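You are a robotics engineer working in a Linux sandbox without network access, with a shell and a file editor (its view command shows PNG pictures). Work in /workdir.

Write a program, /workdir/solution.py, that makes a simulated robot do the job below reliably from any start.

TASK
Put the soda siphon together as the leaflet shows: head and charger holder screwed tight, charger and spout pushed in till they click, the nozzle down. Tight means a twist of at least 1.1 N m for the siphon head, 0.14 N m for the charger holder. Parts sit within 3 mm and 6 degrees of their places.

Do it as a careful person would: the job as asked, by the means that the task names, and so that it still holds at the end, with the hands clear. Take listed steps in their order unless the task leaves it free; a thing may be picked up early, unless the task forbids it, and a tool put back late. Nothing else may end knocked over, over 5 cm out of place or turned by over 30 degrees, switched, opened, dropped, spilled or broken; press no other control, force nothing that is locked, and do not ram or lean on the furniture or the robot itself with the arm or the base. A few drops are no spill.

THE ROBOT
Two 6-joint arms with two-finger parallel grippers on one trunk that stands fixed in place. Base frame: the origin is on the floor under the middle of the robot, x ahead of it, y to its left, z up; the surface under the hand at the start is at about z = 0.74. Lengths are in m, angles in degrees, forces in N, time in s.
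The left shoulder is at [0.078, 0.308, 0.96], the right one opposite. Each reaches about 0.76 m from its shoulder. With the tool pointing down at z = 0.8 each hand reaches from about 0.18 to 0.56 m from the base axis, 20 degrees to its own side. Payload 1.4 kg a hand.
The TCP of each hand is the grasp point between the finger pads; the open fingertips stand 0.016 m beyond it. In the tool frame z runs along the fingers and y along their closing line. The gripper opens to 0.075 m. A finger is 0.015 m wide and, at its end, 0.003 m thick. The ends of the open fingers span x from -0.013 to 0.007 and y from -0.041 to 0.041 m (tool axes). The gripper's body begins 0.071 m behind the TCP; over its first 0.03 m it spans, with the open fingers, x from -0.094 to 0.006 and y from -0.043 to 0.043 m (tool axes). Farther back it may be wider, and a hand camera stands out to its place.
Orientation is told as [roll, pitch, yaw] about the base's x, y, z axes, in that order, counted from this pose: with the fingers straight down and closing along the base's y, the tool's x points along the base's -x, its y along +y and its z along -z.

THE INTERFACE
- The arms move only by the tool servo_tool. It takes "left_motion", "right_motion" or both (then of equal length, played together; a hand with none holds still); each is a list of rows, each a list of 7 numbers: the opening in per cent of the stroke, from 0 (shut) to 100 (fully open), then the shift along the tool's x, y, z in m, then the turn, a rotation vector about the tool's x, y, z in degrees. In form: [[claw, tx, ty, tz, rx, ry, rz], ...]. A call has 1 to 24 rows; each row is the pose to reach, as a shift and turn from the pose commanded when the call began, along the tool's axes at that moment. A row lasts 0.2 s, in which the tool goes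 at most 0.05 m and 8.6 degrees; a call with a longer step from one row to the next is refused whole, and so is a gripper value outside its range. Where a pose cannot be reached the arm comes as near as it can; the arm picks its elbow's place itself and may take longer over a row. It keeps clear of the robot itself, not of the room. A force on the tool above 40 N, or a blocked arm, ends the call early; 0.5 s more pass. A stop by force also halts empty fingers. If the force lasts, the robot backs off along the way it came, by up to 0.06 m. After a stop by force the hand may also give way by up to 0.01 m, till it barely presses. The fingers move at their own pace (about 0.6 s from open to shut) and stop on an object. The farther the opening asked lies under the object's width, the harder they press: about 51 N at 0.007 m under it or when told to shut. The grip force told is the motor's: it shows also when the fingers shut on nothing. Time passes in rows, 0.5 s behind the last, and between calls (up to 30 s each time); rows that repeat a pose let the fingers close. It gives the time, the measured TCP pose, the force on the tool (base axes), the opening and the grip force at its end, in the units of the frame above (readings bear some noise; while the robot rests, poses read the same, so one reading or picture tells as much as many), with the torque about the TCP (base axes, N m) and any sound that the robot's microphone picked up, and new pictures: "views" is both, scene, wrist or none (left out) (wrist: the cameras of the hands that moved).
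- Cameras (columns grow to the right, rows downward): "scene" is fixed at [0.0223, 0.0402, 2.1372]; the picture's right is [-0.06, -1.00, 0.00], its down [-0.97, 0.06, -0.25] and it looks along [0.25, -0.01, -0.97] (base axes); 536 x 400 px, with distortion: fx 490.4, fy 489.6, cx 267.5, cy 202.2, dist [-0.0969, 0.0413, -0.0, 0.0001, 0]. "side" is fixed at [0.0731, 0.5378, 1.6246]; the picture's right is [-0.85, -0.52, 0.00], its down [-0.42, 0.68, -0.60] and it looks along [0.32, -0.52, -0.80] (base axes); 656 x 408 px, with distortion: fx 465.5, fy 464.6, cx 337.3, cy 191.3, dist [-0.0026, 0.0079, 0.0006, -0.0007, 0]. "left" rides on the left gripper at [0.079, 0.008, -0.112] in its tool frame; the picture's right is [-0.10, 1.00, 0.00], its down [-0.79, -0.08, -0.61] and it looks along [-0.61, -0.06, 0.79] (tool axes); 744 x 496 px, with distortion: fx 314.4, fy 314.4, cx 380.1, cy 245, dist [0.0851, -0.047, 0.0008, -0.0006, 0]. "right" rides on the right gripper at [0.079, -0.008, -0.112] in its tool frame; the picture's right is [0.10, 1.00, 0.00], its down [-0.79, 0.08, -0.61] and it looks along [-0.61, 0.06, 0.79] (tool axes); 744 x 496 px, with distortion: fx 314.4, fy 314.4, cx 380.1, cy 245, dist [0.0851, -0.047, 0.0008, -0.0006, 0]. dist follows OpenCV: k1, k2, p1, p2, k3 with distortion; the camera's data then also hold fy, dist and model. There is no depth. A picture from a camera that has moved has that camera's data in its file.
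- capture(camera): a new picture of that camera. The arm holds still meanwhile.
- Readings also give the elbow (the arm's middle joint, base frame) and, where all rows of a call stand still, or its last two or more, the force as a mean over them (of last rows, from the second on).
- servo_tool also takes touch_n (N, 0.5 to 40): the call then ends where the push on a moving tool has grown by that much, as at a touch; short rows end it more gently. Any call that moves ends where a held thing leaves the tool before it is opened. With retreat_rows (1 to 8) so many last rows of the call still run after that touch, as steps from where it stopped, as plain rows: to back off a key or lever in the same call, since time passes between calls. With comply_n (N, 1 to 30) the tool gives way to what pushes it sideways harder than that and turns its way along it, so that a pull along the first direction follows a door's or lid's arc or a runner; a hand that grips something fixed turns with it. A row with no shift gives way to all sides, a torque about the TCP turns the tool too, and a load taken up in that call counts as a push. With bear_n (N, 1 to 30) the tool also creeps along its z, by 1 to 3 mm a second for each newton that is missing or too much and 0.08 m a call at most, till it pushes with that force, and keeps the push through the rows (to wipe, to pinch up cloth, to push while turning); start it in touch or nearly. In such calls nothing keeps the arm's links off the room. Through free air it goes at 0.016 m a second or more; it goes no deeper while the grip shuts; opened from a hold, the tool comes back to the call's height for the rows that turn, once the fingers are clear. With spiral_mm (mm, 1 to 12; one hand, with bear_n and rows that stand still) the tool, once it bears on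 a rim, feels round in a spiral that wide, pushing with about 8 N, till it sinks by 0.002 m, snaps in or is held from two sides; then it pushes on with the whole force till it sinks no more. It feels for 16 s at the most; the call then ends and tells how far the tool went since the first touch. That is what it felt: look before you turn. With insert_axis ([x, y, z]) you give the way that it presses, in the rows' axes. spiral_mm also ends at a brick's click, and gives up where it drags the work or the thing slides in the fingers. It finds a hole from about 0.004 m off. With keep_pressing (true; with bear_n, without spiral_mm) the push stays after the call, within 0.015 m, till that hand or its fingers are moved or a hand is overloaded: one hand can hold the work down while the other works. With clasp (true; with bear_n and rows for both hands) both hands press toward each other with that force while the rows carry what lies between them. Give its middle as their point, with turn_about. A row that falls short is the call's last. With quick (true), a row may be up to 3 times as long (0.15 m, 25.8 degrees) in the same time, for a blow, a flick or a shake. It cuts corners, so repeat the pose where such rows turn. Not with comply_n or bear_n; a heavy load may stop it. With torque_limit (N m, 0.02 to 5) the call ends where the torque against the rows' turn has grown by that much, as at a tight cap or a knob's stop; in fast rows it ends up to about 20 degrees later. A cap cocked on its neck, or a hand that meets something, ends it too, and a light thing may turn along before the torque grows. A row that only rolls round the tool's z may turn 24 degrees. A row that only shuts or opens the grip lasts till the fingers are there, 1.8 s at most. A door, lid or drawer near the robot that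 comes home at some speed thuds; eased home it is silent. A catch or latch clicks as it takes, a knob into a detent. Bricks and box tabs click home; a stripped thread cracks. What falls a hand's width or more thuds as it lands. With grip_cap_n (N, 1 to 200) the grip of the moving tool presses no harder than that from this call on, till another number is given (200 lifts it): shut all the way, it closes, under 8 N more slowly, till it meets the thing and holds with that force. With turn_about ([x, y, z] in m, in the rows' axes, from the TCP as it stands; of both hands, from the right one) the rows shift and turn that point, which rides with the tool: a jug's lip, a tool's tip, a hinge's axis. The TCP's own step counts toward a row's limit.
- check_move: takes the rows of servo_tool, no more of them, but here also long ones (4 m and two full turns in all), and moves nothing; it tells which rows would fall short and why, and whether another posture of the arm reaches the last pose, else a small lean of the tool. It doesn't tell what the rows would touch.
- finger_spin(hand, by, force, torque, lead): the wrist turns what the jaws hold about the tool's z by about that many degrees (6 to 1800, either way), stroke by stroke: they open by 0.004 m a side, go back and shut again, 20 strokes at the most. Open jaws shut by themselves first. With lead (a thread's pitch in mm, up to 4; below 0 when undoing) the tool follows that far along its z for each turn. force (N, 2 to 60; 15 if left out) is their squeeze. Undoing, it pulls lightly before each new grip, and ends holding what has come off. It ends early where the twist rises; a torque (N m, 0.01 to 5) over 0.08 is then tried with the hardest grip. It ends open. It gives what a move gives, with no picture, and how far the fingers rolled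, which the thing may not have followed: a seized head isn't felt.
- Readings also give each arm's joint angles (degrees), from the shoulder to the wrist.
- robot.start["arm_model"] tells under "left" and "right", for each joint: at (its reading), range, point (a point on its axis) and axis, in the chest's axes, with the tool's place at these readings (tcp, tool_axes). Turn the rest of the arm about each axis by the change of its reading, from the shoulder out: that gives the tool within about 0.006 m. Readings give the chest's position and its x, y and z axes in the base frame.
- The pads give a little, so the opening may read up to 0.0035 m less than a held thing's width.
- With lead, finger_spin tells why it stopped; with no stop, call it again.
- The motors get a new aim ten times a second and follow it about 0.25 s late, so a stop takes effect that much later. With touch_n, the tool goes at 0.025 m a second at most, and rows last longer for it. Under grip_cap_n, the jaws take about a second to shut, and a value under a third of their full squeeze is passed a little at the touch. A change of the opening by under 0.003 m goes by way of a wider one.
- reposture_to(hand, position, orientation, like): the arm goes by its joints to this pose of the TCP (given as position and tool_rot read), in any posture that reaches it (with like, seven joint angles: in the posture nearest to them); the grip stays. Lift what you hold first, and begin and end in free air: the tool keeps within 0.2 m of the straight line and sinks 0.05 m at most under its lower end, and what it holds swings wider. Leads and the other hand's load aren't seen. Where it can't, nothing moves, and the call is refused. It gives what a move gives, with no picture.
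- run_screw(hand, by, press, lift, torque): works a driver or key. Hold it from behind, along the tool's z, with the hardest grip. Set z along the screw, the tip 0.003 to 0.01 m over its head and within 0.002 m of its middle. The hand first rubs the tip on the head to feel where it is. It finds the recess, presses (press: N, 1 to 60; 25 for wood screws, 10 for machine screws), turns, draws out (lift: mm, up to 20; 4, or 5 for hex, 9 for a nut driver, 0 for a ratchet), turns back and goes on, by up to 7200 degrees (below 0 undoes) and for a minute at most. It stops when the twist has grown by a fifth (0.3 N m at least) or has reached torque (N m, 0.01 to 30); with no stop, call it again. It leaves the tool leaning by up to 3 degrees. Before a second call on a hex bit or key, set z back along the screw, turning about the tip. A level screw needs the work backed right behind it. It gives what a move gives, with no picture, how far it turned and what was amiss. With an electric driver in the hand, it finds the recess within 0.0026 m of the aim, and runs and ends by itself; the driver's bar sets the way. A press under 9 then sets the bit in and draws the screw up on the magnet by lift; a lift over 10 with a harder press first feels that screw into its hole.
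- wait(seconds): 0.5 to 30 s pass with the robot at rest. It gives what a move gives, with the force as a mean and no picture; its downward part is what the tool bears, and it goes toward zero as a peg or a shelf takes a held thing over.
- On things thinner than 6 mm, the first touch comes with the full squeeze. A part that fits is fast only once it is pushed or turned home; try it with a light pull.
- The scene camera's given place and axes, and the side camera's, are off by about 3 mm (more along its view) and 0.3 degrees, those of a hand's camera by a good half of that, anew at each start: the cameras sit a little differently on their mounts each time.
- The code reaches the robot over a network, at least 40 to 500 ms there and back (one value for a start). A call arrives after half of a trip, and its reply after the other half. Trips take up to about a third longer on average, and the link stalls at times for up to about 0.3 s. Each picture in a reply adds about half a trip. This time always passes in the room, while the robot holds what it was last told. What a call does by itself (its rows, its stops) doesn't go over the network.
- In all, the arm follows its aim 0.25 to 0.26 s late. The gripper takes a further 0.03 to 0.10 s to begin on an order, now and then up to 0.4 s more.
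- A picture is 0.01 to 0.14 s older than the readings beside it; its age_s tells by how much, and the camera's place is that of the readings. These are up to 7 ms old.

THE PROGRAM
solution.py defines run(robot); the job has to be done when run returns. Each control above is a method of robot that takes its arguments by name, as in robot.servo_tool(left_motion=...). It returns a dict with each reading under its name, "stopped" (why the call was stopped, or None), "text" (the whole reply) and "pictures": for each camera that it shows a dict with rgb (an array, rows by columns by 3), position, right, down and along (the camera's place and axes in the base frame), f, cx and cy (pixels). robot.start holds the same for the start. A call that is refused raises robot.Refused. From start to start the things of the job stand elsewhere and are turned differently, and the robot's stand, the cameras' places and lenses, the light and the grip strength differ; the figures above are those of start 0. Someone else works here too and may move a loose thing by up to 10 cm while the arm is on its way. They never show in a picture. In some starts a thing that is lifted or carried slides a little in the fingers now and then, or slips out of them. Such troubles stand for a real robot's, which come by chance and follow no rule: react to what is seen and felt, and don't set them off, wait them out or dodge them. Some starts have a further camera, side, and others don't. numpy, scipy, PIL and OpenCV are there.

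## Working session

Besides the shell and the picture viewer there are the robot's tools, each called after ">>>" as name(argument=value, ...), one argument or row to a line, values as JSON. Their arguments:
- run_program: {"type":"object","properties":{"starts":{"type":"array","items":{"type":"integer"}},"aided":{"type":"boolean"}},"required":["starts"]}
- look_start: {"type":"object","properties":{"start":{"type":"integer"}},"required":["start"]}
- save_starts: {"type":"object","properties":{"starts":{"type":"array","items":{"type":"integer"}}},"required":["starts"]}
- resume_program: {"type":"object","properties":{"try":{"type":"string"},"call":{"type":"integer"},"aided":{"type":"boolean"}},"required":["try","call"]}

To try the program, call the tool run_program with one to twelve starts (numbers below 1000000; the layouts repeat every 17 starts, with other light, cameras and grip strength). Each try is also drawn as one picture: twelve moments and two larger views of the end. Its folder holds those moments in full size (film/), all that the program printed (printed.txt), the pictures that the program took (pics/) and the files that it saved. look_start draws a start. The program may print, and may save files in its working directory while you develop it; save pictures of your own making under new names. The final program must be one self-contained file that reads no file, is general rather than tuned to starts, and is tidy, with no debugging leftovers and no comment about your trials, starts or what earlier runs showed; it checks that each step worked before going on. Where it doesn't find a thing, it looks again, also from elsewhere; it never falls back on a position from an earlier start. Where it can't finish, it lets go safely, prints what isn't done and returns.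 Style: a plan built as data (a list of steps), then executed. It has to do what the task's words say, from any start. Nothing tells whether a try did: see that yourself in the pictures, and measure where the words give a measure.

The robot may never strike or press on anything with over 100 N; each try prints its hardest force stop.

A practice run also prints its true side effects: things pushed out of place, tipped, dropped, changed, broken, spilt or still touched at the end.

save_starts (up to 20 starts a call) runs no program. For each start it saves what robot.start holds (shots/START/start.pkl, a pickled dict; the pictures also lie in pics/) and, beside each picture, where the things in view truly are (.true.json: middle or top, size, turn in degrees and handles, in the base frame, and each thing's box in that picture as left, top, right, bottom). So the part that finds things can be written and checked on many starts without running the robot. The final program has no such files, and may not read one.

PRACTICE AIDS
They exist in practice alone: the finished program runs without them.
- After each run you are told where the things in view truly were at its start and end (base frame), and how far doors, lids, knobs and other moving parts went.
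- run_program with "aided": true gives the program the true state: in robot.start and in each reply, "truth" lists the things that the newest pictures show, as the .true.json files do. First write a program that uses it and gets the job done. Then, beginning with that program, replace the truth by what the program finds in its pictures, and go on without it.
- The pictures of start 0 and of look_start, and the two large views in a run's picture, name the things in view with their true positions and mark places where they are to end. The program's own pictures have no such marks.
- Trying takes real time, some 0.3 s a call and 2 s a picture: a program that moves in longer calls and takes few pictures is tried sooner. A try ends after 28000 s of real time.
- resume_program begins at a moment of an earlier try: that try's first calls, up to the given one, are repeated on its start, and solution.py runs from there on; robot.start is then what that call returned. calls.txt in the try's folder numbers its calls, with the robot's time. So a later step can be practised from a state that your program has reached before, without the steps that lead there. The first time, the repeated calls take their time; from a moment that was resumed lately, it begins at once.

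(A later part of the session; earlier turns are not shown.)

```bash
cd /workdir; cat src/i_plan.py src/j_job.py src/k_main.py
```

```text
# ---------------------------------------------------------------- the parts, and where to take them

@dataclasses.dataclass(frozen=True)
class Grip:
    """The middle between the fingers' contacts, the width there and how far the fingertips
    reach past it, in mm; and the leans of the tool that suit it, in degrees."""
    at: tuple
    width: float
    bite: float
    tilts: tuple
    cost: float = 0.0
    slant: float = 0.0
    yaw: float = 0.0

    def grasp(self, tilt, flip):
        """The tool's pose in the part's axes. A shallow bite is taken with the fingers' leading corner."""
        R = tool_turns([tilt], [0], [flip])[0]
        corner = max(5.5 - self.bite, 0) * np.clip(-4 * R[2, 0], -1, 1)
        return pose(np.array(self.at) * MM, turn(Z, self.yaw) @ turn(X, self.slant) @ R) @ pose(np.array([-corner, 0, self.bite - 16]) * MM)


@dataclasses.dataclass(frozen=True)
class Part:
    """How a part is held and how it goes on its base. It enters along its own axis `way`, over `entry` mm,
    with `play` mm to spare at the mouth, and is let go `over` mm short of its seat; below 0 it is pressed."""
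    grips: tuple
    base: str = None
    seat: np.ndarray = None
    entry: float = 0.0
    play: float = 0.0
    over: float = 0.0
    way: tuple = (0, 0, -1)
    round: bool = True


def seat(x, y, z, yaw=0):
    return pose(np.array([x, y, z]) * MM, turn(Z, yaw))


PARTS = {
    "foot": Part((Grip((0, 35.6, 16), 8.5, 4.5, (0, 15, 30), slant=14),)),
    "bottle": Part((Grip((0, 0, 154), 35.2, 10, (0, 10, 20, 30, 45)), Grip((0, 0, 85), 59.6, 14, (60, 75, 90), 3)),
                   "foot", seat(0, 0, 5), 17, 2.5, -3),
    "sleeve": Part((Grip((0, 0, 53), 35.2, 5, (0, 10, 20, 30, 45, 60, 75)),), "bottle", seat(0, 0, 115), 50, 2.3, 4),
    "tube": Part((Grip((0, 0, 152.5), 29.6, 5, (30, 40, 50, 60, 70, 80, 95)), Grip((0, 0, 112), 8, 6, (60, 85, 110, 125))),
                 "sleeve", seat(0, 0, -94), 150, 5, 9),
    "gasket": Part((Grip((0, 0, 3.6), 32, 2.2, (0, 10, 20, 30)),), "tube", seat(0, 0, 155), 16, 2.2, 0.5),
    "head": Part((Grip((0, 0, 46.5), 36, 4, (0, 10, -10, 20, -20, 30, -30), yaw=90),), "bottle", seat(0, 0, 162), 30, 2.5, -1,
                 round=False),
    "spout": Part((Grip((-17, 0, 0), 16.2, 5, (0, 15, -15, 30, -30, 45, -45)),), "head", seat(0, -32.3, 45, 90), 12, 1.3, 0,
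                  (1, 0, 0), False),
    "charger": Part((Grip((0, 0, 42), 17.8, 14, (0, 10, 20, 30, 45)), Grip((0, 0, 45), 17.8, 6.5, (30, 45, 60, 75), 1)),
                    "head", seat(52, 0, 45), 10, 2, 0),
    "holder": Part((Grip((0, 0, 48), 30.2, 13, (0, 10, 20, 30, 45, 60, 75)),), "head", seat(52, 0, 44), 67, 2.5, 0),
}
SPINS = pose(R=turn(Z, np.arange(0, 360, 15)))
STAND_OFF = 0.055
HOVER = 0.018
PARKED = {side: pose((0.25, 0.35 * OUTWARD[side], 1.0), tool_turns([8], [0])[0]) for side in SIDES}


def backed(tool, distance):
    return tool @ pose(-distance * Z)


def opening(grip):
    return min(STROKE, (grip.width + 20) * MM)


def grasp_kinds(grips):
    """Each grip at each lean, with the camera to either side: grips, tool poses and costs."""
    kinds = [(grip, tilt, flip) for grip in grips for tilt in grip.tilts for flip in (0, 180)]
    return ([k[0] for k in kinds], np.array([grip.grasp(tilt, flip) for grip, tilt, flip in kinds]),
            np.array([grip.cost for grip, _, _ in kinds]))


def rate(room, tools, **near):
    """A cost for each row of tool poses; infinite where one is out of reach or too near to something.
    Things named may come as near as given, in mm."""
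    q, free = room.belief.posture(room.side, tools)
    free = free.min(-1)
    cost, chosen = np.full(free.shape, np.inf), free > 2
    if chosen.any():
        gaps = room.gaps(q[chosen].reshape(-1, 6)).reshape(chosen.sum(), tools.shape[-3], -1).min(1)
        least, easy = room.needs(4, **near), room.needs(22, **{name: gap + 0.1 for name, gap in near.items()})
        cost[chosen] = np.where((gaps >= least).all(1), 5 * ramp(free[chosen], 14, 2) ** 2
                                + 6 * (ramp(gaps, easy, least) ** 2).sum(1), np.inf)
    return cost


def leaning(tools):
    return degrees_between(tools[..., :3, 2], -Z) / 30


def stack_of(belief, name):
    """The thing and all that stands or falls with it."""
    return [other for other in belief.things() if belief.root(other) == belief.root(name)]


def room_for(rig, side, belief=None, **options):
    """The room as it will be with the other arm out of the way, unless that arm is holding something."""
    belief, other = (belief or rig.belief).copy(), OTHER[side]
    if other not in map(belief.root, belief.things()):
        belief.moved(other, belief.posture(other, PARKED[other])[0])
    return Room(belief, rig.widths, side, **options)


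def rate_picks(rig, side, name, grips, grasps, belief=None):
    """Costs by kind of grasp and by turn about the part, and those turns."""
    T = (belief or rig.belief).pose(name)
    level = np.degrees(np.arctan2(T[2, 1], T[2, 0]))
    spins = pose(R=turn(Z, level)) @ SPINS if PARTS[name].round else np.eye(4)[None]
    tools = T @ spins @ grasps[:, None]
    cost = np.full(tools.shape[:2], np.inf)
    for grip in set(grips):
        chosen = np.array([g is grip for g in grips])
        room = room_for(rig, side, belief, width=opening(grip))
        own = tools[chosen]
        near = {"table": 0.3, name: 0.5, **({"block": 0.5} if name == "spout" else {})}
        cost[chosen] = rate(room, np.stack([own, backed(own, STAND_OFF), shifted(own, 0.045 * Z)], 2), **near)
    lying = abs(T[2, 2]) < 0.7
    return cost + lying * 40 * np.abs(tools[..., 2, 1]) + leaning(tools), spins


def rate_placings(rig, side, name, grips, grasps, goals, entry, belief=None):
    """Costs by kind of grasp and by pose that the part may be put in."""
    belief, part = belief or rig.belief, PARTS[name]
    tools = goals @ grasps[:, None]
    out = -rotate(axes(goals), part.way) * (entry * MM + HOVER)
    near = {other: -2.5 for other in stack_of(belief, part.base) if part.base} if entry else {}
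    cost = np.full(tools.shape[:2], np.inf)
    for grip in set(grips):
        chosen = np.array([g is grip for g in grips])
        room = room_for(rig, side, belief, width=(grip.width + 12) * MM, without=[name])
        own = tools[chosen]
        stations = np.stack([own, shifted(own, out / 2), shifted(own, out), backed(own, 0.04)], 2)
        cost[chosen] = rate(room, stations, table=0.3, **near)
    return cost + leaning(tools)


@dataclasses.dataclass
class Choice:
    cost: float
    side: str
    grip: Grip
    grasp: np.ndarray
    spin: np.ndarray


def choose(rig, name, goals, entry, belief=None, sides=SIDES):
    """The best hand and grasp to take a part and put it in one of the goal poses."""
    grips, grasps, extra = grasp_kinds(PARTS[name].grips)
    choices = []
    for side in sides:
        picks, spins = rate_picks(rig, side, name, grips, grasps, belief)
        total = extra + picks.min(1) + rate_placings(rig, side, name, grips, grasps, goals, entry, belief).min(1)
        kind = total.argmin()
        choices.append(Choice(total[kind], side, grips[kind], grasps[kind], spins[picks[kind].argmin()]))
    return min(choices, key=lambda choice: choice.cost)


def crowding(belief, name, poses):
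    """For each pose, the gap that a thing would have to all others."""
    balls = SHAPES[name].filling
    centres = apply(poses, balls[:, :3])
    return np.min([SHAPES[other].gap(belief.pose(other), centres, balls[:, 3], 0.15).min(-1)
                   for other in belief.things() if other not in stack_of(belief, name)], 0)


def halfway_place(rig, name):
    """Poses on the table that a part can be brought to, and from which it can be brought to its seat."""
    belief, part = rig.belief, PARTS[name]
    grips, grasps, extra = grasp_kinds(part.grips)
    upright = name != "tube"
    rest = np.eye(4) if upright else LYING[name]
    rest = shifted(rest, -apply(rest, SHAPES[name].centre) * [1, 1, 0])
    x, y = (a.ravel() for a in np.meshgrid(np.arange(0.25, 0.48, 0.025), np.arange(-0.27, 0.28, 0.03)))
    places = pose(np.c_[x, y + belief.pose("leaflet")[1, 3], 0 * x + TABLE])[:, None] @ SPINS[::2] @ rest
    places = places if upright else places.reshape(-1, 1, 4, 4)
    crowded = 8 * ramp(crowding(belief, name, places).min(1), 0.06, 0.012) ** 2
    order = np.argsort(crowded + norm(origin(places[:, 0]) - origin(belief.pose(name))) + np.arange(len(places)) % 7 / 3)
    chosen = order[crowded[order] < 8][:360 // places.shape[1]]
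    total = crowded[chosen]
    for far_end in (lambda side: rate_picks(rig, side, name, grips, grasps)[0],
                    lambda side: rate_placings(rig, side, name, grips, grasps, seats_of(belief, name), part.entry)):
        best = np.full(len(chosen), np.inf)
        for side in SIDES:
            cost = far_end(side).min(1) + extra
            for kind in np.argsort(cost)[:min(3, np.isfinite(cost).sum())]:
                here = rate_placings(rig, side, name, [grips[kind]], grasps[[kind]], places[chosen].reshape(-1, 4, 4), 0)
                best = np.minimum(best, cost[kind] + here.reshape(len(chosen), -1).min(1))
        total = total + best
    if not np.isfinite(total.min(initial=np.inf)):
        raise Trouble(f"no hand can take the {name} to its place")
    return places[chosen[total.argmin()]]


def seats_of(belief, name):
    """All poses in which a part sits on its base."""
    part = PARTS[name]
    return belief.pose(part.base) @ part.seat @ (np.eye(4)[None] if name == "spout" else SPINS)


GAZE = pose(origin(MOUNT) * [1, 0, 1], turn(Y, -21))


def viewpoint(rig, side, name, points, doubt, distances=(0.17, 0.24), tilts=(15, 35, 55, 72), later=None):
    """The posture from which a hand's camera shows some points of a thing unhidden and takes most of the doubt
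    away, or None. It stays clear of the other arm, also in the posture that this will take later."""
    belief, other = rig.belief, OTHER[side]
    turns = tool_turns(tilts, np.arange(0, 360, 20), (0, 60, -60, 120, -120))
    gazes = np.concatenate([backed(pose(points.mean(0), turns), distance) for distance in distances])
    tools = gazes @ inverse(GAZE)
    cost = rate(Room(belief, rig.widths, side), tools[:, None])
    if later is not None:
        ahead = belief.copy()
        ahead.moved(other, later)
        cost = np.maximum(cost, rate(Room(ahead, rig.widths, side), tools[:, None]))
    free = np.isfinite(cost)
    if not free.any():
        return None
    q, eyes, along = belief.posture(side, tools[free])[0], origin(gazes[free]), gazes[free][:, :3, 2]
    balls = [np.column_stack(robot_balls(belief, other, belief.q[other], rig.widths[other]))]
    balls += [np.c_[apply(belief.pose(n), SHAPES[n].filling[:, :3]), SHAPES[n].filling[:, 3]]
              for n in belief.things() if n not in stack_of(belief, name)]
    balls = np.vstack(balls)
    offsets, spans = balls[:, :3] - points[:, None], (eyes[:, None] - points)[:, :, None]
    nearest = np.clip(dot(offsets, spans) / dot(spans, spans), 0, 1)[..., None] * spans
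    hidden = ramp((norm(offsets - nearest) - balls[:, 3]).min(-1), 0.02, 0).mean(1)
    grain = (norm(eyes - points.mean(0)) * 0.004)[:, None, None]
    told = (np.eye(3) - 0.95 * along[:, :, None] * along[:, None]) / grain ** 2
    left = np.sqrt(np.linalg.eigvalsh(np.linalg.inv(np.linalg.inv(doubt + (0.1 * MM) ** 2 * np.eye(3)) + told))[:, -1])
    return q[np.argmin(cost[free] + 12 * hidden + 8 * left / MM + effort(belief.q[side], q) / 80)]


# ---------------------------------------------------------------- looking round

SURVEY = [(0.25, 0.32, 0, 0), (0.38, 0.33, 12, 0), (0.38, 0.17, 15, 30), (0.26, 0.13, 0, 10)]
RESTLESS = spread((0.25, 0.25, 0.02), (0.02, 0.02, 0.1))
PUSHED = spread((2.5, 2.5, 0.1), (0.1, 0.1, 2))
SLIPPED = spread(1.2, (2, 5, 2))


def park(rig, side):
    goal = rig.belief.posture(side, PARKED[side])[0]
    if effort(rig.belief.q[side], goal) > 8:
        rig.travel(side, goal)


def survey(rig):
    """Both hands photograph the table in turn."""
    belief, shots = rig.belief, []
    for side in sorted(SIDES, key=lambda s: -abs(belief.pose(s)[1, 3])):
        park(rig, side)
    for side in SIDES:
        for x, y, tilt, yaw in SURVEY:
            tool = pose((x, y * OUTWARD[side], 0.99), tool_turns([tilt], [-yaw * OUTWARD[side]])[0])
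            rig.travel(side, belief.posture(side, tool)[0])
            shots.append(Shot(rig.eyes, side, rig.picture(side)))
        park(rig, side)
    read_survey(rig.eyes, shots)


def look(rig, side):
    """Takes a picture and brings the belief up to date; tells of each thing whether it was seen."""
    belief = rig.belief
    view = rig.eyes.view(side, rig.picture(side))
    for name in belief.things():
        if belief.parent[name] is None and name != "leaflet":
            belief.loosen(name, RESTLESS)
    rig.eyes.track_fingers(view)
    return rig.eyes.track_all(view)


# ---------------------------------------------------------------- taking and putting

def stand(belief, name):
    """The thing stands upright on the table."""
    belief.tie(name, None, (0, 0, 0), (0, 0, TABLE), [2], 0.1, (Z, Z), 0.1)


def grasp(rig, name, choice):
    """Brings the open hand to a part, watching it, and shuts the fingers on it."""
    belief, side, grip = rig.belief, choice.side, choice.grip
    belief.respin(name, choice.spin)
    tool = lambda back: backed(belief.pose(name) @ choice.grasp, back)
    rig.claw[side] = opening(grip) / STROKE * 100
    rig.travel(side, belief.posture(side, belief.eased(side, tool(STAND_OFF)))[0])
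    belief.loosen(belief.root(name), PUSHED)
    if not look(rig, side)[name]:
        raise Trouble(f"the {name} is not where it was")
    rig.go(side, belief.eased(side, tool(0.012)), pace=0.35)
    if look(rig, side)[name] is False:
        raise Trouble(f"the {name} is not where it was")
    rig.go(side, tool(0), pace=0.2)
    rig.trim(side, tool(0), 1.2, tries=3)
    rig.grip(side, 0)
    if not -5 < rig.widths[side] / MM - grip.width < 3.5:
        raise Trouble(f"the fingers did not close on the {name}")


def take(rig, name, choice):
    belief, side = rig.belief, choice.side
    grasp(rig, name, choice)
    middle = apply(choice.grasp, (0, 0, (16 - choice.grip.bite) * MM))
    belief.attach(name, side)
    belief.loosen(name, spread((0.7, 3, 0.5), (2, 1, 2)), middle)
    belief.tie(name, side, middle, (0, 0, 0), [1], 0.3)
    rig.go(side, shifted(belief.pose(side), 0.045 * Z), pace=0.3)
    check_hold(rig, side, name, choice.grip)


def check_hold(rig, side, name, grip):
    belief = rig.belief
    belief.loosen(name, SLIPPED, apply(inverse(belief.local[name]), (0, 0, (16 - grip.bite) * MM)))
    if rig.widths[side] / MM < grip.width - 6:
        raise Trouble(f"the {name} has slipped out")
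    return look(rig, side)


def hover(rig, side, name, grip, frame, seats, entry):
    """Carries a held part to just before the best of its seats; returns the tool's pose as a function of the way left."""
    belief, part = rig.belief, PARTS[name]
    cost = rate_placings(rig, side, name, [grip], inverse(belief.local[name])[None], belief.pose(frame) @ seats, entry)[0]
    if not np.isfinite(cost.min()):
        raise Trouble(f"the {name} cannot be put down as it is held")
    chosen = seats[cost.argmin()]
    out = -np.array(part.way) if entry else axes(chosen).T @ Z
    tool = lambda left: belief.pose(frame) @ chosen @ pose(out * left * MM) @ inverse(belief.local[name])
    rig.travel(side, belief.posture(side, tool(entry + HOVER / MM))[0])
    if frame:
        belief.loosen(belief.root(frame), PUSHED)
    check_hold(rig, side, name, grip)
    return tool


def doubt_across(belief, name):
    """The covariance of a part's leading end against its base, across its way and in the room's axes."""
    part = PARTS[name]
    way = rotate(axes(part.seat), part.way)
    across = axes(belief.pose(part.base)) @ (np.eye(3) - np.outer(way, way))
    return across @ belief.doubt(name, part.base) @ across.T


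def watch(rig, side, name, later):
    """The free hand goes where its camera shows best how a part meets its base."""
    belief = rig.belief
    points = np.array([origin(belief.pose(name)), apply(belief.pose(name), SHAPES[name].centre)])
    doubt = doubt_across(belief, name)
    q = viewpoint(rig, side, PARTS[name].base, points, doubt * (3 * MM) ** 2 / np.trace(doubt), later=later)
    if q is not None:
        rig.claw[side] = 100.0
        rig.travel(side, q)
        look(rig, side)


def line_up(rig, side, name, tool, left):
    """Moves and looks until the part's leading end is before its seat."""
    belief, part, other = rig.belief, PARTS[name], OTHER[side]
    way = rotate(axes(belief.pose(name)), part.way)
    watch(rig, other, name, belief.posture(side, tool(0))[0])
    rig.go(side, tool(left), pace=0.3)
    for _ in range(5):
        rig.trim(side, tool(left), part.play / 4, origin(belief.local[name]), way, tries=4)
        look(rig, side)
        look(rig, other)
        off, angle = rig.miss(side, tool(left), origin(belief.local[name]))
        if np.sqrt(np.linalg.eigvalsh(doubt_across(belief, name))[-1]) > (0.3 + part.play / 3.5) * MM:
            watch(rig, other, name, belief.posture(side, tool(0))[0])
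        elif norm(cross(off, way)) < part.play / 2.5 and angle < 2:
            return
    raise Trouble(f"the {name} does not line up with its place")


def let_go(rig, side, name, grip, frame):
    belief = rig.belief
    belief.attach(name, frame)
    rig.grip(side, (grip.width + 12) * MM)
    rig.go(side, backed(belief.pose(side), 0.04), pace=0.3)


def set_down(rig, side, name, grip, goals):
    belief = rig.belief
    tool = hover(rig, side, name, grip, None, goals, 0)
    rig.go(side, tool(4), pace=0.3)
    rig.go(side, tool(-1), pace=0.15, free=False)
    let_go(rig, side, name, grip, None)
    belief.loosen(name, spread(2, 3))
    if goals[0][2, 2] > 0.99:
        stand(belief, name)
    look(rig, side)


def insert(rig, side, name, grip):
    belief, part = rig.belief, PARTS[name]
    seats = part.seat @ (np.eye(4)[None] if name == "spout" else SPINS)
    tool = hover(rig, side, name, grip, part.base, seats, part.entry)
    line_up(rig, side, name, tool, part.entry + 4)
    rig.go(side, tool(part.entry - 8), pace=0.12, free=False)
    look(rig, side)
    look(rig, OTHER[side])
    rig.go(side, tool(part.over), pace=0.25, free=False)
    look(rig, side)
    let_go(rig, side, name, grip, part.base)
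    belief.local[name] = belief.local[name] @ pose(np.array(part.way) * max(part.over, 0) * 0.7 * MM)
    belief.loosen(name, spread((0.7, 0.7, 2 + part.over / 3), 2), (0, 0, part.entry * MM))
    look(rig, side)
    look(rig, OTHER[side])


def move(rig, name, goals):
    """Puts a part elsewhere on the table."""
    choice = choose(rig, name, goals, 0)
    if not np.isfinite(choice.cost):
        raise Trouble(f"no hand can move the {name}")
    park(rig, OTHER[choice.side])
    take(rig, name, choice)
    set_down(rig, choice.side, name, choice.grip, goals)


def fit(rig, name):
    belief = rig.belief
    choice = choose(rig, name, seats_of(belief, name), PARTS[name].entry)
    if choice.cost > 20:
        move(rig, name, halfway_place(rig, name))
        choice = choose(rig, name, seats_of(belief, name), PARTS[name].entry)
    if not np.isfinite(choice.cost):
        raise Trouble(f"no hand can take the {name} to its place")
    park(rig, OTHER[choice.side])
    take(rig, name, choice)
    insert(rig, choice.side, name, choice.grip)


def centre_foot(rig):
    belief = rig.belief
    x, y = (a.ravel() for a in np.meshgrid(np.arange(0.27, 0.43, 0.01), np.arange(-0.07, 0.07, 0.01)))
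    spots = pose(np.c_[x, y, 0 * x + TABLE])
    cost = 10 * ramp(crowding(belief, "foot", spots), 0.07, 0) ** 2 + norm(np.c_[x - 0.32, y + 0.02]) / 0.04
    move(rig, "foot", spots[cost.argmin()] @ SPINS)


PLAN = [
    (survey,),
    (centre_foot,),
    (fit, "bottle"),
    (fit, "sleeve"),
    (fit, "tube"),
    (fit, "gasket"),
    (fit, "head"),
]


def run(robot):
    rig = Rig(robot)
    for action, *arguments in PLAN:
        action(rig, *arguments)
```

```bash
cd /workdir; cat x2.py x3.py x4.py x5.py dev.py pk.py lib.py show.sh ed.py
```

```text
BODY = Grip((0, 0, 95), 59.6, 18, (76, 80, 84))
def steady(rig, side):
    grips, grasps, _ = grasp_kinds([BODY])
    cost, spins = rate_picks(rig, side, "bottle", grips, grasps)
    kind, spin = np.unravel_index(cost.argmin(), cost.shape)
    L('steady', cost.min(), kind)
    grasp(rig, "bottle", Choice(cost.min(), side, BODY, grasps[kind], spins[spin]))
    rig.belief.attach("foot", side)
    rig.belief.loosen("foot", spread(1.5, 1))
    look(rig, side)

def stroke(rig, side, n, step=30):
    belief = rig.belief
    grip = PARTS['head'].grips[0]
    gs = [grip.grasp(15, 0), grip.grasp(-15, 180)]
    q, room = belief.posture(side, np.array([belief.pose('head') @ g for g in gs]))
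    L('rolls', np.degrees(q[:, 5]), room)
    g = gs[np.argmin(np.where(room > 1, q[:, 5], 9))]
    grasp(rig, 'head', Choice(0, side, grip, g, np.eye(4)))
    T0 = belief.pose('head')
    belief.attach('head', side)
    axis = pose(origin(T0) * [1, 1, 1])
    hand = belief.pose(side)
    for a in range(step, 211, step):
        goals = axis @ pose(-(2 + a / 100) * MM * Z, turn(Z, -np.linspace(a - step, a, 4)[1:])) @ inverse(axis) @ hand
        path, room = belief.posture(side, goals)
        if room.min() < 2: break
        ok = rig.follow(side, path, 0.8, free=False, torque_limit=1.0)
        L('   a', a, 'q', np.degrees(belief.q[side]), 'lag', np.degrees(rig.drives[side].command - belief.q[side]), 'LT', rig.reply['left_ft_torque'], 'Lp', origin(belief.pose('left')) * 1000, [(t['yaw'], t['foot_top_z'][0], t['tilt']) for t in (DEV['truth']['head'], DEV['truth']['bottle'])])
        if not ok: break
    belief.attach('head', 'bottle')
    belief.loosen('head', spread(1, (1, 1, 4)))
    rig.grip(side, 0.06)
    rig.go(side, belief.eased(side, backed(belief.pose(side), 0.035)), pace=0.3)
    look(rig, side)

PLAN += [(park, 'right'), (steady, 'left')] + [(stroke, 'right', i) for i in range(6)]

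BODY = Grip((0, 0, 95), 59.6, 18, (76, 80, 84))
def steady(rig, side):
    grips, grasps, _ = grasp_kinds([BODY])
    cost, spins = rate_picks(rig, side, "bottle", grips, grasps)
    kind, spin = np.unravel_index(cost.argmin(), cost.shape)
    L('steady', cost.min(), kind)
    grasp(rig, "bottle", Choice(cost.min(), side, BODY, grasps[kind], spins[spin]))
    rig.belief.attach("foot", side)
    rig.belief.loosen("foot", spread(1.5, 1))
    look(rig, side)

def stroke(rig, side, n, step=30):
    belief = rig.belief
    grip = PARTS['head'].grips[0]
    gs = [grip.grasp(15, 0), grip.grasp(-15, 180)]
    q, room = belief.posture(side, np.array([belief.pose('head') @ g for g in gs]))
    L('rolls', np.degrees(q[:, 5]), room)
    g = gs[np.argmin(np.where(room > 1, q[:, 5], 9))]
    grasp(rig, 'head', Choice(0, side, grip, g, np.eye(4)))
    T0 = belief.pose('head')
    belief.attach('head', side)
    axis = pose(origin(T0) * [1, 1, 1])
    hand = belief.pose(side)
    for a in range(step, 211, step):
        goals = axis @ pose(-(2 + a / 100) * MM * Z, turn(Z, -np.linspace(a - step, a, 4)[1:])) @ inverse(axis) @ hand
        path, room = belief.posture(side, goals)
        if room.min() < 2: break
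        ok = rig.follow(side, path, 0.8, free=False, torque_limit=1.0)
        L('   a', a, 'q', np.degrees(belief.q[side]), 'lag', np.degrees(rig.drives[side].command - belief.q[side]), 'LT', rig.reply['left_ft_torque'], 'Lp', origin(belief.pose('left')) * 1000, [(t['yaw'], t['foot_top_z'][0], t['tilt']) for t in (DEV['truth']['head'], DEV['truth']['bottle'])])
        if not ok: break
    belief.attach('head', 'bottle')
    belief.loosen('head', spread(1, (1, 1, 4)))
    rig.grip(side, 0.06)
    rig.go(side, belief.eased(side, backed(belief.pose(side), 0.035)), pace=0.3)
    look(rig, side)

PLAN += [(park, 'right'), (steady, 'left')] + [(stroke, 'right', i) for i in range(6)]

def head_grasp(rig, side, most=9):
    belief = rig.belief
    grip = PARTS['head'].grips[0]
    gs = [grip.grasp(15, 0), grip.grasp(-15, 180)]
    q, room = belief.posture(side, np.array([belief.pose('head') @ g for g in gs]))
    g = gs[np.argmin(np.where(room > 1, q[:, 5], 9))]
    grasp(rig, 'head', Choice(0, side, grip, g, np.eye(4)))

def tighten(rig, side, goal):
    belief = rig.belief
    head_grasp(rig, side)
    axis, hand = pose(origin(belief.pose('head'))), belief.pose(side)
    local = belief.local['head']
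    for a in range(40):
        q = belief.posture(side, np.array([axis @ pose(R=turn(Z, -b)) @ inverse(axis) @ hand for b in (5 * a, 5 * a + 5)]))[0]
        rig.play({side: np.array([rig.drives[side].command + q[1] - q[0]] * 3)})
        L('   a', a, 'roll', np.degrees(belief.q[side][5]).round(1), 'lag', np.degrees(rig.drives[side].command - belief.q[side]), rig.reply['right_ft_torque'][2], rig.reply['left_ft_torque'][2], [(t['yaw'], t['tilt']) for t in (DEV['truth']['head'], DEV['truth']['bottle'])], rig.reply.get('sound'))
        if rig.reply['right_ft_torque'][2] > goal: break
    rig.play({side: np.linspace(rig.drives[side].command, belief.q[side] + rig.drives[side].trail[:, 0] - np.radians([0, 0, 0, 0, 0, 4]), 5)})
    belief.local['head'] = local @ pose(R=turn(Z, -5))
    belief.loosen('head', spread(1, (1, 1, 6)))
    rig.grip(side, 0.06)
    rig.go(side, belief.eased(side, backed(belief.pose(side), 0.035)), pace=0.3)
    look(rig, side)

def unsteady(rig, side):
    belief = rig.belief
    belief.attach('foot', None)
    rig.grip(side, 0.075)
    belief.loosen('foot', spread(1.5, 1)); stand(belief, 'foot')
    rig.go(side, backed(belief.pose(side), 0.055), pace=0.3)
    look(rig, side)

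def swivel(rig, side, yaw):
    belief = rig.belief
    head_grasp(rig, side)
    axis, hand = pose(origin(belief.pose('head'))), belief.pose(side)
    by = (np.degrees(np.arctan2(*belief.pose('head')[1::-1, 0])) - yaw) % 360
    belief.attach('head', side)
    path, room = belief.posture(side, axis @ pose(R=turn(Z, -np.linspace(0, by, 12)[1:])) @ inverse(axis) @ hand)
    L('swivel', by, room.min())
    rig.follow(side, path, 0.8, free=False)
    belief.attach('head', 'bottle')
    belief.loosen('head', spread(1, (1, 1, 4)))
    belief.loosen('foot', spread((1.5, 1.5, .1), .1))
    rig.grip(side, 0.06)
    rig.go(side, belief.eased(side, backed(belief.pose(side), 0.035)), pace=0.3)
    look(rig, side)

COLLAR = Grip((0, 0, 164), 49.6, 16, (76, 82, 88))
def steady2(rig, side):
    belief = rig.belief
    grips, grasps, _ = grasp_kinds([COLLAR])
    spins = pose(R=turn(Z, np.arange(0, 360, 5)))
    tools = belief.pose('bottle') @ spins @ grasps[:, None]
    cost = rate(room_for(rig, side, width=0.07), np.stack([tools, backed(tools, STAND_OFF)], 2), bottle=2, head=3)
    cost[grasps[:, 2, 0] < 0] = np.inf
    L('steady2', cost.min(1), np.degrees(np.arctan2(*tools[0, np.isfinite(cost).any(0)][:, 1::-1, 2].T)))
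    kind, spin = np.unravel_index(cost.argmin(), cost.shape)
    grasp(rig, "bottle", Choice(cost.min(), side, COLLAR, grasps[kind], spins[spin]))
    belief.attach("foot", side)
    belief.loosen("foot", spread(1.5, 1))
    look(rig, side)

def watch(*a): pass

def push(rig, name):
    belief, part, side = rig.belief, PARTS[name], 'right'
    choice = choose(rig, name, seats_of(belief, name), part.entry, sides=[side])
    L('choice', choice.cost, degrees_between(choice.grasp[:3, 2], -Z), choice.grasp[:3, 0])
    take(rig, name, choice)
    seats = part.seat @ (np.eye(4)[None] if name == "spout" else SPINS)
    tool = hover(rig, side, name, choice.grip, part.base, seats, part.entry)
    try: line_up(rig, side, name, tool, part.entry + 4)
    except Trouble: L('not lined up')
    DEV['truth']['tool'] = None
    rig.grip_now, rig.seat_now = choice.grip, inverse(belief.pose(part.base)) @ tool(0)

def push2(rig, name, steps):
    belief, part, side = rig.belief, PARTS[name], 'right'
    way = rotate(axes(belief.pose(name)), part.way)
    hand = belief.pose(side)
    q0 = belief.posture(side, hand)[0]
    rig.go(side, shifted(hand, way * 4 * MM), pace=0.15, free=False)
    for a in range(steps):
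        q = belief.posture(side, shifted(hand, np.outer([4 + 2 * a, 6 + 2 * a], way) * MM))[0]
        rig.play({side: np.array([rig.drives[side].command + q[1] - q[0]] * 3)})
        T = inverse(belief.pose(part.base) @ part.seat) @ belief.pose(name)
        L('   a', a, 'to seat', origin(T) * 1000, 'F', (rig.force(side) @ way).round(1), (rig.force('left') @ way).round(1), [(t['centre'], t['tilt']) for t in (DEV['truth'][name], DEV['truth']['head'])], rig.reply.get('sound'))
        if 'click' in rig.reply['text'] or rig.force(side) @ way < -30: break
    look(rig, side); look(rig, 'left')
    L(rig.reply['text'])
    rig.play({side: np.array([belief.q[side] + rig.drives[side].trail[:, 0]] * 3)})
    let_go(rig, side, name, rig.grip_now, part.base)
    belief.loosen(name, spread(2, 3))
    look(rig, side); look(rig, 'left')

PLAN += [(tighten, 'right', 1.55), (unsteady, 'left'), (swivel, 'right', -38), (park, 'right'), (steady2, 'left'), (push, 'spout'), (push2, 'spout', 18), (push, 'charger'), (push2, 'charger', 15)]

BODY = Grip((0, 0, 95), 59.6, 18, (76, 80, 84))
def steady(rig, side):
    grips, grasps, _ = grasp_kinds([BODY])
    cost, spins = rate_picks(rig, side, "bottle", grips, grasps)
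    kind, spin = np.unravel_index(cost.argmin(), cost.shape)
    L('steady', cost.min(), kind)
    grasp(rig, "bottle", Choice(cost.min(), side, BODY, grasps[kind], spins[spin]))
    rig.belief.attach("foot", side)
    rig.belief.loosen("foot", spread(1.5, 1))
    look(rig, side)

def stroke(rig, side, n, step=30):
    belief = rig.belief
    grip = PARTS['head'].grips[0]
    gs = [grip.grasp(15, 0), grip.grasp(-15, 180)]
    q, room = belief.posture(side, np.array([belief.pose('head') @ g for g in gs]))
    L('rolls', np.degrees(q[:, 5]), room)
    g = gs[np.argmin(np.where(room > 1, q[:, 5], 9))]
    grasp(rig, 'head', Choice(0, side, grip, g, np.eye(4)))
    T0 = belief.pose('head')
    belief.attach('head', side)
    axis = pose(origin(T0) * [1, 1, 1])
    hand = belief.pose(side)
    for a in range(step, 211, step):
        goals = axis @ pose(-(2 + a / 100) * MM * Z, turn(Z, -np.linspace(a - step, a, 4)[1:])) @ inverse(axis) @ hand
        path, room = belief.posture(side, goals)
        if room.min() < 2: break
        ok = rig.follow(side, path, 0.8, free=False, torque_limit=1.0)
        L('   a', a, 'q', np.degrees(belief.q[side]), 'lag', np.degrees(rig.drives[side].command - belief.q[side]), 'LT', rig.reply['left_ft_torque'], 'Lp', origin(belief.pose('left')) * 1000, [(t['yaw'], t['foot_top_z'][0], t['tilt']) for t in (DEV['truth']['head'], DEV['truth']['bottle'])])
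        if not ok: break
    belief.attach('head', 'bottle')
    belief.loosen('head', spread(1, (1, 1, 4)))
    rig.grip(side, 0.06)
    rig.go(side, belief.eased(side, backed(belief.pose(side), 0.035)), pace=0.3)
    look(rig, side)

PLAN += [(park, 'right'), (steady, 'left')] + [(stroke, 'right', i) for i in range(6)]

def head_grasp(rig, side, most=9):
    belief = rig.belief
    grip = PARTS['head'].grips[0]
    gs = [grip.grasp(15, 0), grip.grasp(-15, 180)]
    q, room = belief.posture(side, np.array([belief.pose('head') @ g for g in gs]))
    g = gs[np.argmin(np.where(room > 1, q[:, 5], 9))]
    grasp(rig, 'head', Choice(0, side, grip, g, np.eye(4)))

def tighten(rig, side, goal):
    belief = rig.belief
    head_grasp(rig, side)
    axis, hand = pose(origin(belief.pose('head'))), belief.pose(side)
    local = belief.local['head']
    for a in range(40):
        q = belief.posture(side, np.array([axis @ pose(R=turn(Z, -b)) @ inverse(axis) @ hand for b in (5 * a, 5 * a + 5)]))[0]
        rig.play({side: np.array([rig.drives[side].command + q[1] - q[0]] * 3)})
        L('   a', a, 'roll', np.degrees(belief.q[side][5]).round(1), 'lag', np.degrees(rig.drives[side].command - belief.q[side]), rig.reply['right_ft_torque'][2], rig.reply['left_ft_torque'][2], [(t['yaw'], t['tilt']) for t in (DEV['truth']['head'], DEV['truth']['bottle'])], rig.reply.get('sound'))
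        if rig.reply['right_ft_torque'][2] > goal: break
    rig.play({side: np.linspace(rig.drives[side].command, belief.q[side] + rig.drives[side].trail[:, 0] - np.radians([0, 0, 0, 0, 0, 4]), 5)})
    belief.local['head'] = local @ pose(R=turn(Z, -5))
    belief.loosen('head', spread(1, (1, 1, 6)))
    rig.grip(side, 0.06)
    rig.go(side, belief.eased(side, backed(belief.pose(side), 0.035)), pace=0.3)
    look(rig, side)

def unsteady(rig, side):
    belief = rig.belief
    belief.attach('foot', None)
    rig.grip(side, 0.075)
    belief.loosen('foot', spread(1.5, 1)); stand(belief, 'foot')
    rig.go(side, backed(belief.pose(side), 0.055), pace=0.3)
    look(rig, side)

def swivel(rig, side, yaw):
    belief = rig.belief
    head_grasp(rig, side)
    axis, hand = pose(origin(belief.pose('head'))), belief.pose(side)
    by = (np.degrees(np.arctan2(*belief.pose('head')[1::-1, 0])) - yaw) % 360
    belief.attach('head', side)
    path, room = belief.posture(side, axis @ pose(R=turn(Z, -np.linspace(0, by, 12)[1:])) @ inverse(axis) @ hand)
    L('swivel', by, room.min())
    rig.follow(side, path, 0.8, free=False)
    belief.attach('head', 'bottle')
    belief.loosen('head', spread(1, (1, 1, 4)))
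    belief.loosen('foot', spread((1.5, 1.5, .1), .1))
    rig.grip(side, 0.06)
    rig.go(side, belief.eased(side, backed(belief.pose(side), 0.035)), pace=0.3)
    look(rig, side)

COLLAR = Grip((0, 0, 164), 49.6, 16, (76, 82, 88))
def steady2(rig, side):
    belief = rig.belief
    grips, grasps, _ = grasp_kinds([COLLAR])
    spins = pose(R=turn(Z, np.arange(0, 360, 5)))
    tools = belief.pose('bottle') @ spins @ grasps[:, None]
    cost = rate(room_for(rig, side, width=0.07), np.stack([tools, backed(tools, STAND_OFF)], 2), bottle=2, head=3)
    cost[grasps[:, 2, 0] < 0] = np.inf
    L('steady2', cost.min(1), np.degrees(np.arctan2(*tools[0, np.isfinite(cost).any(0)][:, 1::-1, 2].T)))
    kind, spin = np.unravel_index(cost.argmin(), cost.shape)
    grasp(rig, "bottle", Choice(cost.min(), side, COLLAR, grasps[kind], spins[spin]))
    belief.attach("foot", side)
    belief.loosen("foot", spread(1.5, 1))
    look(rig, side)

def watch(*a): pass

def push(rig, name):
    belief, part, side = rig.belief, PARTS[name], 'right'
    choice = choose(rig, name, seats_of(belief, name), part.entry, sides=[side])
    L('choice', choice.cost, degrees_between(choice.grasp[:3, 2], -Z), choice.grasp[:3, 0])
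    take(rig, name, choice)
    seats = part.seat @ (np.eye(4)[None] if name == "spout" else SPINS)
    tool = hover(rig, side, name, choice.grip, part.base, seats, part.entry)
    try: line_up(rig, side, name, tool, part.entry + 4)
    except Trouble: L('not lined up')
    DEV['truth']['tool'] = None
    rig.grip_now, rig.seat_now = choice.grip, inverse(belief.pose(part.base)) @ tool(0)

def push2(rig, name, steps):
    belief, part, side = rig.belief, PARTS[name], 'right'
    way = rotate(axes(belief.pose(name)), part.way)
    hand = belief.pose(side)
    q0 = belief.posture(side, hand)[0]
< truncated lines 298-428 >
...ead', spread(1, (1, 1, 4)))
    belief.loosen('foot', spread((1.5, 1.5, .1), .1))
    rig.grip(side, 0.06)
    rig.go(side, belief.eased(side, backed(belief.pose(side), 0.035)), pace=0.3)
    look(rig, side)

COLLAR = Grip((0, 0, 164), 49.6, 16, (76, 82, 88))
def steady2(rig, side):
    belief = rig.belief
    grips, grasps, _ = grasp_kinds([COLLAR])
    spins = pose(R=turn(Z, np.arange(0, 360, 5)))
    tools = belief.pose('bottle') @ spins @ grasps[:, None]
    cost = rate(room_for(rig, side, width=0.07), np.stack([tools, backed(tools, STAND_OFF)], 2), bottle=2, head=3)
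    cost[grasps[:, 2, 0] < 0] = np.inf
    L('steady2', cost.min(1), np.degrees(np.arctan2(*tools[0, np.isfinite(cost).any(0)][:, 1::-1, 2].T)))
    kind, spin = np.unravel_index(cost.argmin(), cost.shape)
    grasp(rig, "bottle", Choice(cost.min(), side, COLLAR, grasps[kind], spins[spin]))
    belief.attach("foot", side)
    belief.loosen("foot", spread(1.5, 1))
    look(rig, side)

def watch(*a): pass

def push(rig, name):
    belief, part, side = rig.belief, PARTS[name], 'right'
    choice = choose(rig, name, seats_of(belief, name), part.entry, sides=[side])
    L('choice', choice.cost, degrees_between(choice.grasp[:3, 2], -Z), choice.grasp[:3, 0])
    take(rig, name, choice)
    seats = part.seat @ (np.eye(4)[None] if name == "spout" else SPINS)
    tool = hover(rig, side, name, choice.grip, part.base, seats, part.entry)
    try: line_up(rig, side, name, tool, part.entry + 4)
    except Trouble: L('not lined up')
    DEV['truth']['tool'] = None
    rig.grip_now, rig.seat_now = choice.grip, inverse(belief.pose(part.base)) @ tool(0)

def push2(rig, name, steps):
    belief, part, side = rig.belief, PARTS[name], 'right'
    way = rotate(axes(belief.pose(name)), part.way)
    hand = belief.pose(side)
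    q0 = belief.posture(side, hand)[0]
    rig.go(side, shifted(hand, way * 4 * MM), pace=0.15, free=False)
    for a in range(steps):
        q = belief.posture(side, shifted(hand, np.outer([4 + 2 * a, 6 + 2 * a], way) * MM))[0]
        rig.play({side: np.array([rig.drives[side].command + q[1] - q[0]] * 3)})
        T = inverse(belief.pose(part.base) @ part.seat) @ belief.pose(name)
        L('   a', a, 'to seat', origin(T) * 1000, 'F', (rig.force(side) @ way).round(1), (rig.force('left') @ way).round(1), [(t['centre'], t['tilt']) for t in (DEV['truth'][name], DEV['truth']['head'])], rig.reply.get('sound'))
        if 'click' in rig.reply['text'] or rig.force(side) @ way < -30: break
    look(rig, side); look(rig, 'left')
    L(rig.reply['text'])
    rig.play({side: np.array([belief.q[side] + rig.drives[side].trail[:, 0]] * 3)})
    let_go(rig, side, name, rig.grip_now, part.base)
    belief.loosen(name, spread(2, 3))
    look(rig, side); look(rig, 'left')

PLAN += [(tighten, 'right', 1.55), (unsteady, 'left'), (swivel, 'right', -38), (park, 'right'), (steady2, 'left'), (push, 'spout'), (push2, 'spout', 18), (push, 'charger'), (push2, 'charger', 15)]

def push2(rig, name, most):
    belief, part, side, other = rig.belief, PARTS[name], 'right', 'left'
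    way = rotate(axes(belief.pose(name)), part.way)
    rig.go(side, belief.pose(part.base) @ rig.seat_now, pace=0.12, free=False)
    slack = {s: rig.drives[s].command for s in SIDES}
    for force in range(3, most, 3):
        at = origin(belief.pose(name))
        rig.ramp({side: slack[side] + rig.strain(side, force * way, at),
                  other: slack[other] + rig.strain(other, -force * way, at) + rig.strain(other, force * way * Z, origin(belief.pose('bottle')))})
        T = inverse(belief.pose(part.base) @ part.seat) @ belief.pose(name)
        L('   a', force, 'to seat', origin(T) * 1000, degrees_between(T[:3, 2], Z).round(1), 'F', (rig.force(side) @ way).round(1), (rig.force('left') @ way).round(1), [(t['centre'], t['tilt']) for t in (DEV['truth'][name], DEV['truth']['head'])], rig.reply.get('heard'))
        if 'click' in rig.reply['text']: break
    look(rig, side); look(rig, 'left')
    rig.ramp({side: belief.q[side] + rig.drives[side].trail[:, 0], other: slack[other]})
    let_go(rig, side, name, rig.grip_now, part.base)
    belief.loosen(name, spread(2, 3))
    look(rig, side); look(rig, 'left')

def put_holder(rig):
    belief, name, side = rig.belief, 'holder', 'right'
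    push(rig, name)
    seat = belief.pose('head') @ rig.seat_now
    for left in (55, 40, 25, 15, 10, 6, 3, 0):
        rig.go(side, shifted(seat, left * MM * Z), pace=0.2, free=False)
        T = inverse(belief.pose('head') @ PARTS[name].seat) @ belief.pose(name)
        L('   a', left, 'to seat', origin(T) * 1000, degrees_between(T[:3, 2], Z).round(1), 'F', rig.force(side), [(t['centre'], t['foot_top_z'], t['tilt']) for t in (DEV['truth'][name],)], rig.reply.get('heard'))
    look(rig, side); look(rig, 'left')
    let_go(rig, side, name, rig.grip_now, 'head')
    belief.loosen(name, spread(2, 3))
    look(rig, side); look(rig, 'left')

PLAN[21:] = [(push2, 'spout', 34), (push, 'charger'), (push2, 'charger', 34), (put_holder,)]

TWIST = Grip((0, 0, 50), 30.2, 10, (15, 20))
def hstroke(rig, side, n):
    belief = rig.belief
    grips, grasps, _ = grasp_kinds([TWIST])
    spins = pose(R=turn(Z, -np.arange(0, 720, 10)))
    tools = belief.pose('holder') @ spins @ grasps[:, None]
    ok = np.isfinite(rate(Room(belief, rig.widths, side, width=0.045, without=['holder', 'charger']), tools[:, :, None]))
    run = np.zeros(ok.shape, int)
    for i in range(70, -1, -1): run[:, i] = (run[:, i + 1] + 1) * ok[:, i]
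    kind, i = np.unravel_index(run.argmax(), run.shape)
    L('runs', run.max(1), kind)
    grasp(rig, 'holder', Choice(0, side, TWIST, grasps[kind], spins[i]))
    axis, hand = pose(origin(belief.pose('holder'))), belief.pose(side)
    at = lambda a: axis @ pose(-(1 + np.asarray(a)[..., None] / 180) * MM * Z, turn(Z, -np.asarray(a))) @ inverse(axis) @ hand
    a, step, tight = 0, 15, False
    while a + step <= (run.max() - 1) * 10:
        done = rig.follow(side, belief.posture(side, at(np.linspace(a, a + step, 3)[1:]))[0], 0.5, free=False)
        done = rig.reply['right_ft_torque'][2] < 0.19
        a += step
        t = DEV['truth']['holder']
        L('   a', round(a), done, 'roll', np.degrees(belief.q[side][5]).round(1), 'lag', np.degrees(rig.drives[side].command - belief.q[side])[5].round(1), rig.reply['right_ft_torque'][2], rig.reply['left_ft_torque'][2], t['yaw'], t['foot_top_z'][0], rig.reply.get('heard'), rig.reply['stopped'])
        if not done or tight:
            tight = True
            for k in range(30):
                q = belief.posture(side, at(np.array([a + 2 * k, a + 2 * k + 2])))[0]
                rig.ramp({side: rig.drives[side].command + q[1] - q[0]})
                t = DEV['truth']['holder']
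                L('   a', k, 'roll', np.degrees(belief.q[side][5]).round(1), 'lag', np.degrees(rig.drives[side].command - belief.q[side])[5].round(1), rig.reply['right_ft_torque'][2], rig.reply['left_ft_torque'][2], t['yaw'], t['foot_top_z'][0], rig.reply.get('heard'))
                if rig.reply['right_ft_torque'][2] > 0.9: break
            look(rig, side); look(rig, 'left')
            raise Trouble('done')
    belief.loosen('holder', spread((0.5, 0.5, 1), 1))
    rig.grip(side, 0.045)
    rig.go(side, belief.eased(side, backed(belief.pose(side), 0.035)), pace=0.3)
    look(rig, side)

PLAN += [(hstroke, 'right', i) for i in range(10)]


# ================================================================ development wrapper
import os, pickle, time, traceback
np.set_printoptions(precision=1, suppress=True, linewidth=200)
cv2.setNumThreads(1)
TRUE = {'siphon foot': 'foot', 'siphon bottle': 'bottle', 'neck sleeve': 'sleeve', 'riser tube': 'tube', 'head gasket': 'gasket',
        'siphon head': 'head', 'siphon spout': 'spout', 'soda charger': 'charger', 'charger holder': 'holder', 'drying block': 'block'}
DEV = dict(calls=0, truth={}, notes=[], rig=None, log=None, keep=True)


def L(*a):
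    if DEV['log'] is None: DEV['log'] = open('log.txt', 'a')
    print(*a, file=DEV['log'], flush=True)


def _call(self, name, **kw):
    reply = _call0(self, name, **kw)
    DEV['calls'] += 1
    for t in reply.get('truth') or []:
        if t['name'] in TRUE: DEV['truth'][TRUE[t['name']]] = t
    if name != 'capture':
        with open('calls.pkl', 'ab') as f: pickle.dump((DEV['calls'], name, kw, {k: v for k, v in reply.items() if k != 'pictures'}, dict(self.belief.q)), f)
        sides = [s for s in SIDES if s + '_motion' in kw or kw.get('hand') == s] or SIDES
        opts = {k: v for k, v in kw.items() if not k.endswith('_motion')}
        extra = [l for l in reply['text'].split('\n') if not l.startswith(('clock', 'left_', 'right_', 'chest', 'left joints', 'right joints'))]
        L(f" #{DEV['calls']} {reply['clock']:.0f}s {name[:5]}", *[f"{s[0]} n{len(kw.get(s + '_motion', []))} p{origin(self.belief.pose(s)) * 1000} F{np.array(reply.get(s + '_mean force', reply[s + '_force']))} T{np.round(reply[s + '_ft_torque'], 2).tolist()} w{self.widths[s] * 1000:.1f}/{reply[s + '_grip_force']:.0f}" for s in sides],
          opts or '', reply['stopped'] or '', ' '.join(extra)[:400])
    return reply


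_call0, Rig.call = Rig.call, _call


def _go(self, side, goal, *a, **kw):
    reply = _go0(self, side, goal, *a, **kw)
    t = twist_to(goal, self.belief.pose(side))
    L(f"   go miss {t[:3] * 1000} {np.degrees(norm(t[3:])):.1f}deg")
    return reply


_go0, Rig.go = Rig.go, _go


def _trim(self, side, goal, mm, point=(0, 0, 0), *a, **kw):
    c = DEV['calls']
    r = _trim0(self, side, goal, mm, point, *a, **kw)
    off, angle = self.miss(side, goal, point)
    L(f"   trim {r} in {DEV['calls'] - c} miss {off} {angle:.1f}deg")
    return r


_trim0, Rig.trim = Rig.trim, _trim


def _note(self, view, m):
    DEV['notes'].append((m.name, m.support, norm(m.z), m.outline.uv.copy() if len(m.outline.points) else None))


Eyes.note = _note


def _look(rig, side, *a, **kw):
    DEV['notes'].clear()
    pic0 = rig.picture
    keep = []
    rig.picture = lambda s: keep.append(pic0(s)) or keep[-1]
    before = rig.belief.copy()
    try: seen = _look0(rig, side, *a, **kw)
    finally: del rig.picture
    im = cv2.resize(keep[0]['rgb'][..., ::-1], None, fx=2, fy=2)
    for n, s, z, uv in DEV['notes']:
        if uv is not None:
            for u in uv: cv2.circle(im, tuple(np.round(2 * u + .5).astype(int).tolist()), 1, (0, 255, 0) if seen.get(n, True) else (0, 0, 255), -1)
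    cv2.imwrite(f"v{DEV['calls']:03d}.jpg", im, [cv2.IMWRITE_JPEG_QUALITY, 80])
    if DEV.get('keep'): pdump((before, dict(rig.widths), rig.eyes.grey, side, keep[0]), f"v{DEV['calls']:03d}.pkl")
    L(f" #{DEV['calls']} LOOK {side[0]}", ' '.join(f"{n[:4]}{'+' if seen.get(n, True) else '?' if seen[n] is None else '!'}{s:.2f}/{z:.0f}" for n, s, z, _ in DEV['notes']))
    b = rig.belief
    for n in b.things():
        if b.parent[n] in SIDES and PARTS.get(n):
            base = PARTS[n].base
            line = f"     {n} in hand {origin(b.local[n]) * 1000} ax {b.local[n][:3, 2] * 57.3}"
            if base in b.local:
                T = inverse(b.pose(base) @ PARTS[n].seat) @ b.pose(n)
                line += f" to seat {origin(T) * 1000} {degrees_between(T[:3, 2], Z):.1f}deg sd {np.sqrt(np.diag(b.doubt(n, base))) * 1000}"
                if n in DEV['truth'] and base in DEV['truth']:
                    e = (true_centre(b, n) - true_centre(b, base) - DEV['truth'][n]['centre'] + DEV['truth'][base]['centre']) * 1000
                    line += f" ERR {e} tilt {degrees_between(b.pose(n)[:3, 2], Z):.0f}/{DEV['truth'][n]['tilt']}"
            L(line)
    return seen


_look0, look = look, _look


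def true_centre(b, n):
    return apply(b.pose(n), np.array({'head': (19.5e-3, 12.8e-3, .034), 'spout': (-.0155, 0, -.0095)}.get(n, SHAPES[n].centre)))


def dump(rig):
    b = rig.belief
    for n in b.things():
        if n == 'leaflet': continue
        t = DEV['truth'].get(n)
        if b.parent[n] or n == 'foot':
            L(f"    {n} on {b.parent[n]} {origin(b.local[n]) * 1000} tilt {degrees_between(b.local[n][:3, 2], Z):.1f} yaw {np.degrees(np.arctan2(*b.pose(n)[1::-1, 0])):.0f}",
              f"true {t['centre']} z{t['foot_top_z']} tilt {t['tilt']} yaw {t['yaw']}" if t else '')


def save(rig, i):
    state = {k: v for k, v in vars(rig).items() if k not in ('robot', 'reply')}
    pdump((state, DEV['calls'], DEV['truth'], i), f'state{i}.pkl')


def restore(robot, path):
    state, DEV['calls'], DEV['truth'], i = pload(path)
    rig = Rig.__new__(Rig)
    vars(rig).update(state, robot=robot, reply=robot.start)
    return rig, i


def run(robot):
    t0 = time.time()
    rig, first = restore(robot, RESUME) if RESUME else (Rig(robot), 0)
    for i, (action, *arguments) in list(enumerate(PLAN))[first:]:
        L(f"== step {i} {action.__name__} {arguments} after call {DEV['calls']} real {time.time() - t0:.0f}s cpu {time.process_time():.0f}")
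        save(rig, i)
        try: action(rig, *arguments)
        except Exception as e:
            L(traceback.format_exc()); print('FAILED', i, action.__name__, arguments, repr(e)); dump(rig); return
        dump(rig)
    L(f"== end after call {DEV['calls']} real {time.time() - t0:.0f}s"); save(rig, len(PLAN))


class _P(pickle.Pickler):
    def persistent_id(self, o):
        if isinstance(o, type) and globals().get(o.__name__) is o and o.__module__ == Rig.__module__: return o.__name__


class _U(pickle.Unpickler):
    def persistent_load(self, n): return globals()[n]


def pdump(o, path):
    with open(path, 'wb') as f: _P(f, 2).dump(o)


def pload(path):
    with open(path, 'rb') as f: return _U(f).load()
import os; os.environ['OMP_NUM_THREADS']='1'; os.environ['OPENBLAS_NUM_THREADS']='1'
import glob,pickle,time
for _f in sorted(glob.glob('/workdir/src/[a-y]_*.py')): exec(compile(open(_f).read(),_f,'exec'))
from dv import *
exec(open('/workdir/pk.py').read())
np.set_printoptions(precision=2,suppress=True,linewidth=200)
cv2.setNumThreads(1)
NAMES={'siphon foot':'foot','siphon bottle':'bottle','neck sleeve':'sleeve','riser tube':'tube','head gasket':'gasket','siphon head':'head','siphon spout':'spout','soda charger':'charger','charger holder':'holder','drying block':'block','leaflet':'leaflet'}
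def state(d,i):
    s,_,tr,_=pload(f'/workdir/runs/{d}/state{i}.pkl'); rig=Rig.__new__(Rig); vars(rig).update(s); return rig
fmt=lambda a:' '.join('  .' if not np.isfinite(x) else f'{x:3.0f}' for x in a)
#!/bin/bash
# show.sh RUN from-pattern [lines]
grep -v "go miss" /workdir/runs/$1/log.txt | awk "/$2/,0" | grep -v '^  File\|^    ~\|^    [a-z_]*(' | grep -v "^ #.*servo.*n[1-4] p.*/[0-9]*  *$" | sed 's/ T\[[^]]*\]//; s/  */ /g' | cut -c1-${4:-175} | head -${3:-70}
def sub(f,a,b):
    f='/workdir/'+f; s=open(f).read(); assert s.count(a)==1,(f,a,s.count(a)); open(f,'w').write(s.replace(a,b))
def between(f,a,b,new):
    f='/workdir/'+f; s=open(f).read(); i=s.index(a); j=s.index(b,i+1) if b else len(s); open(f,'w').write(s[:i]+new+s[j:])
```

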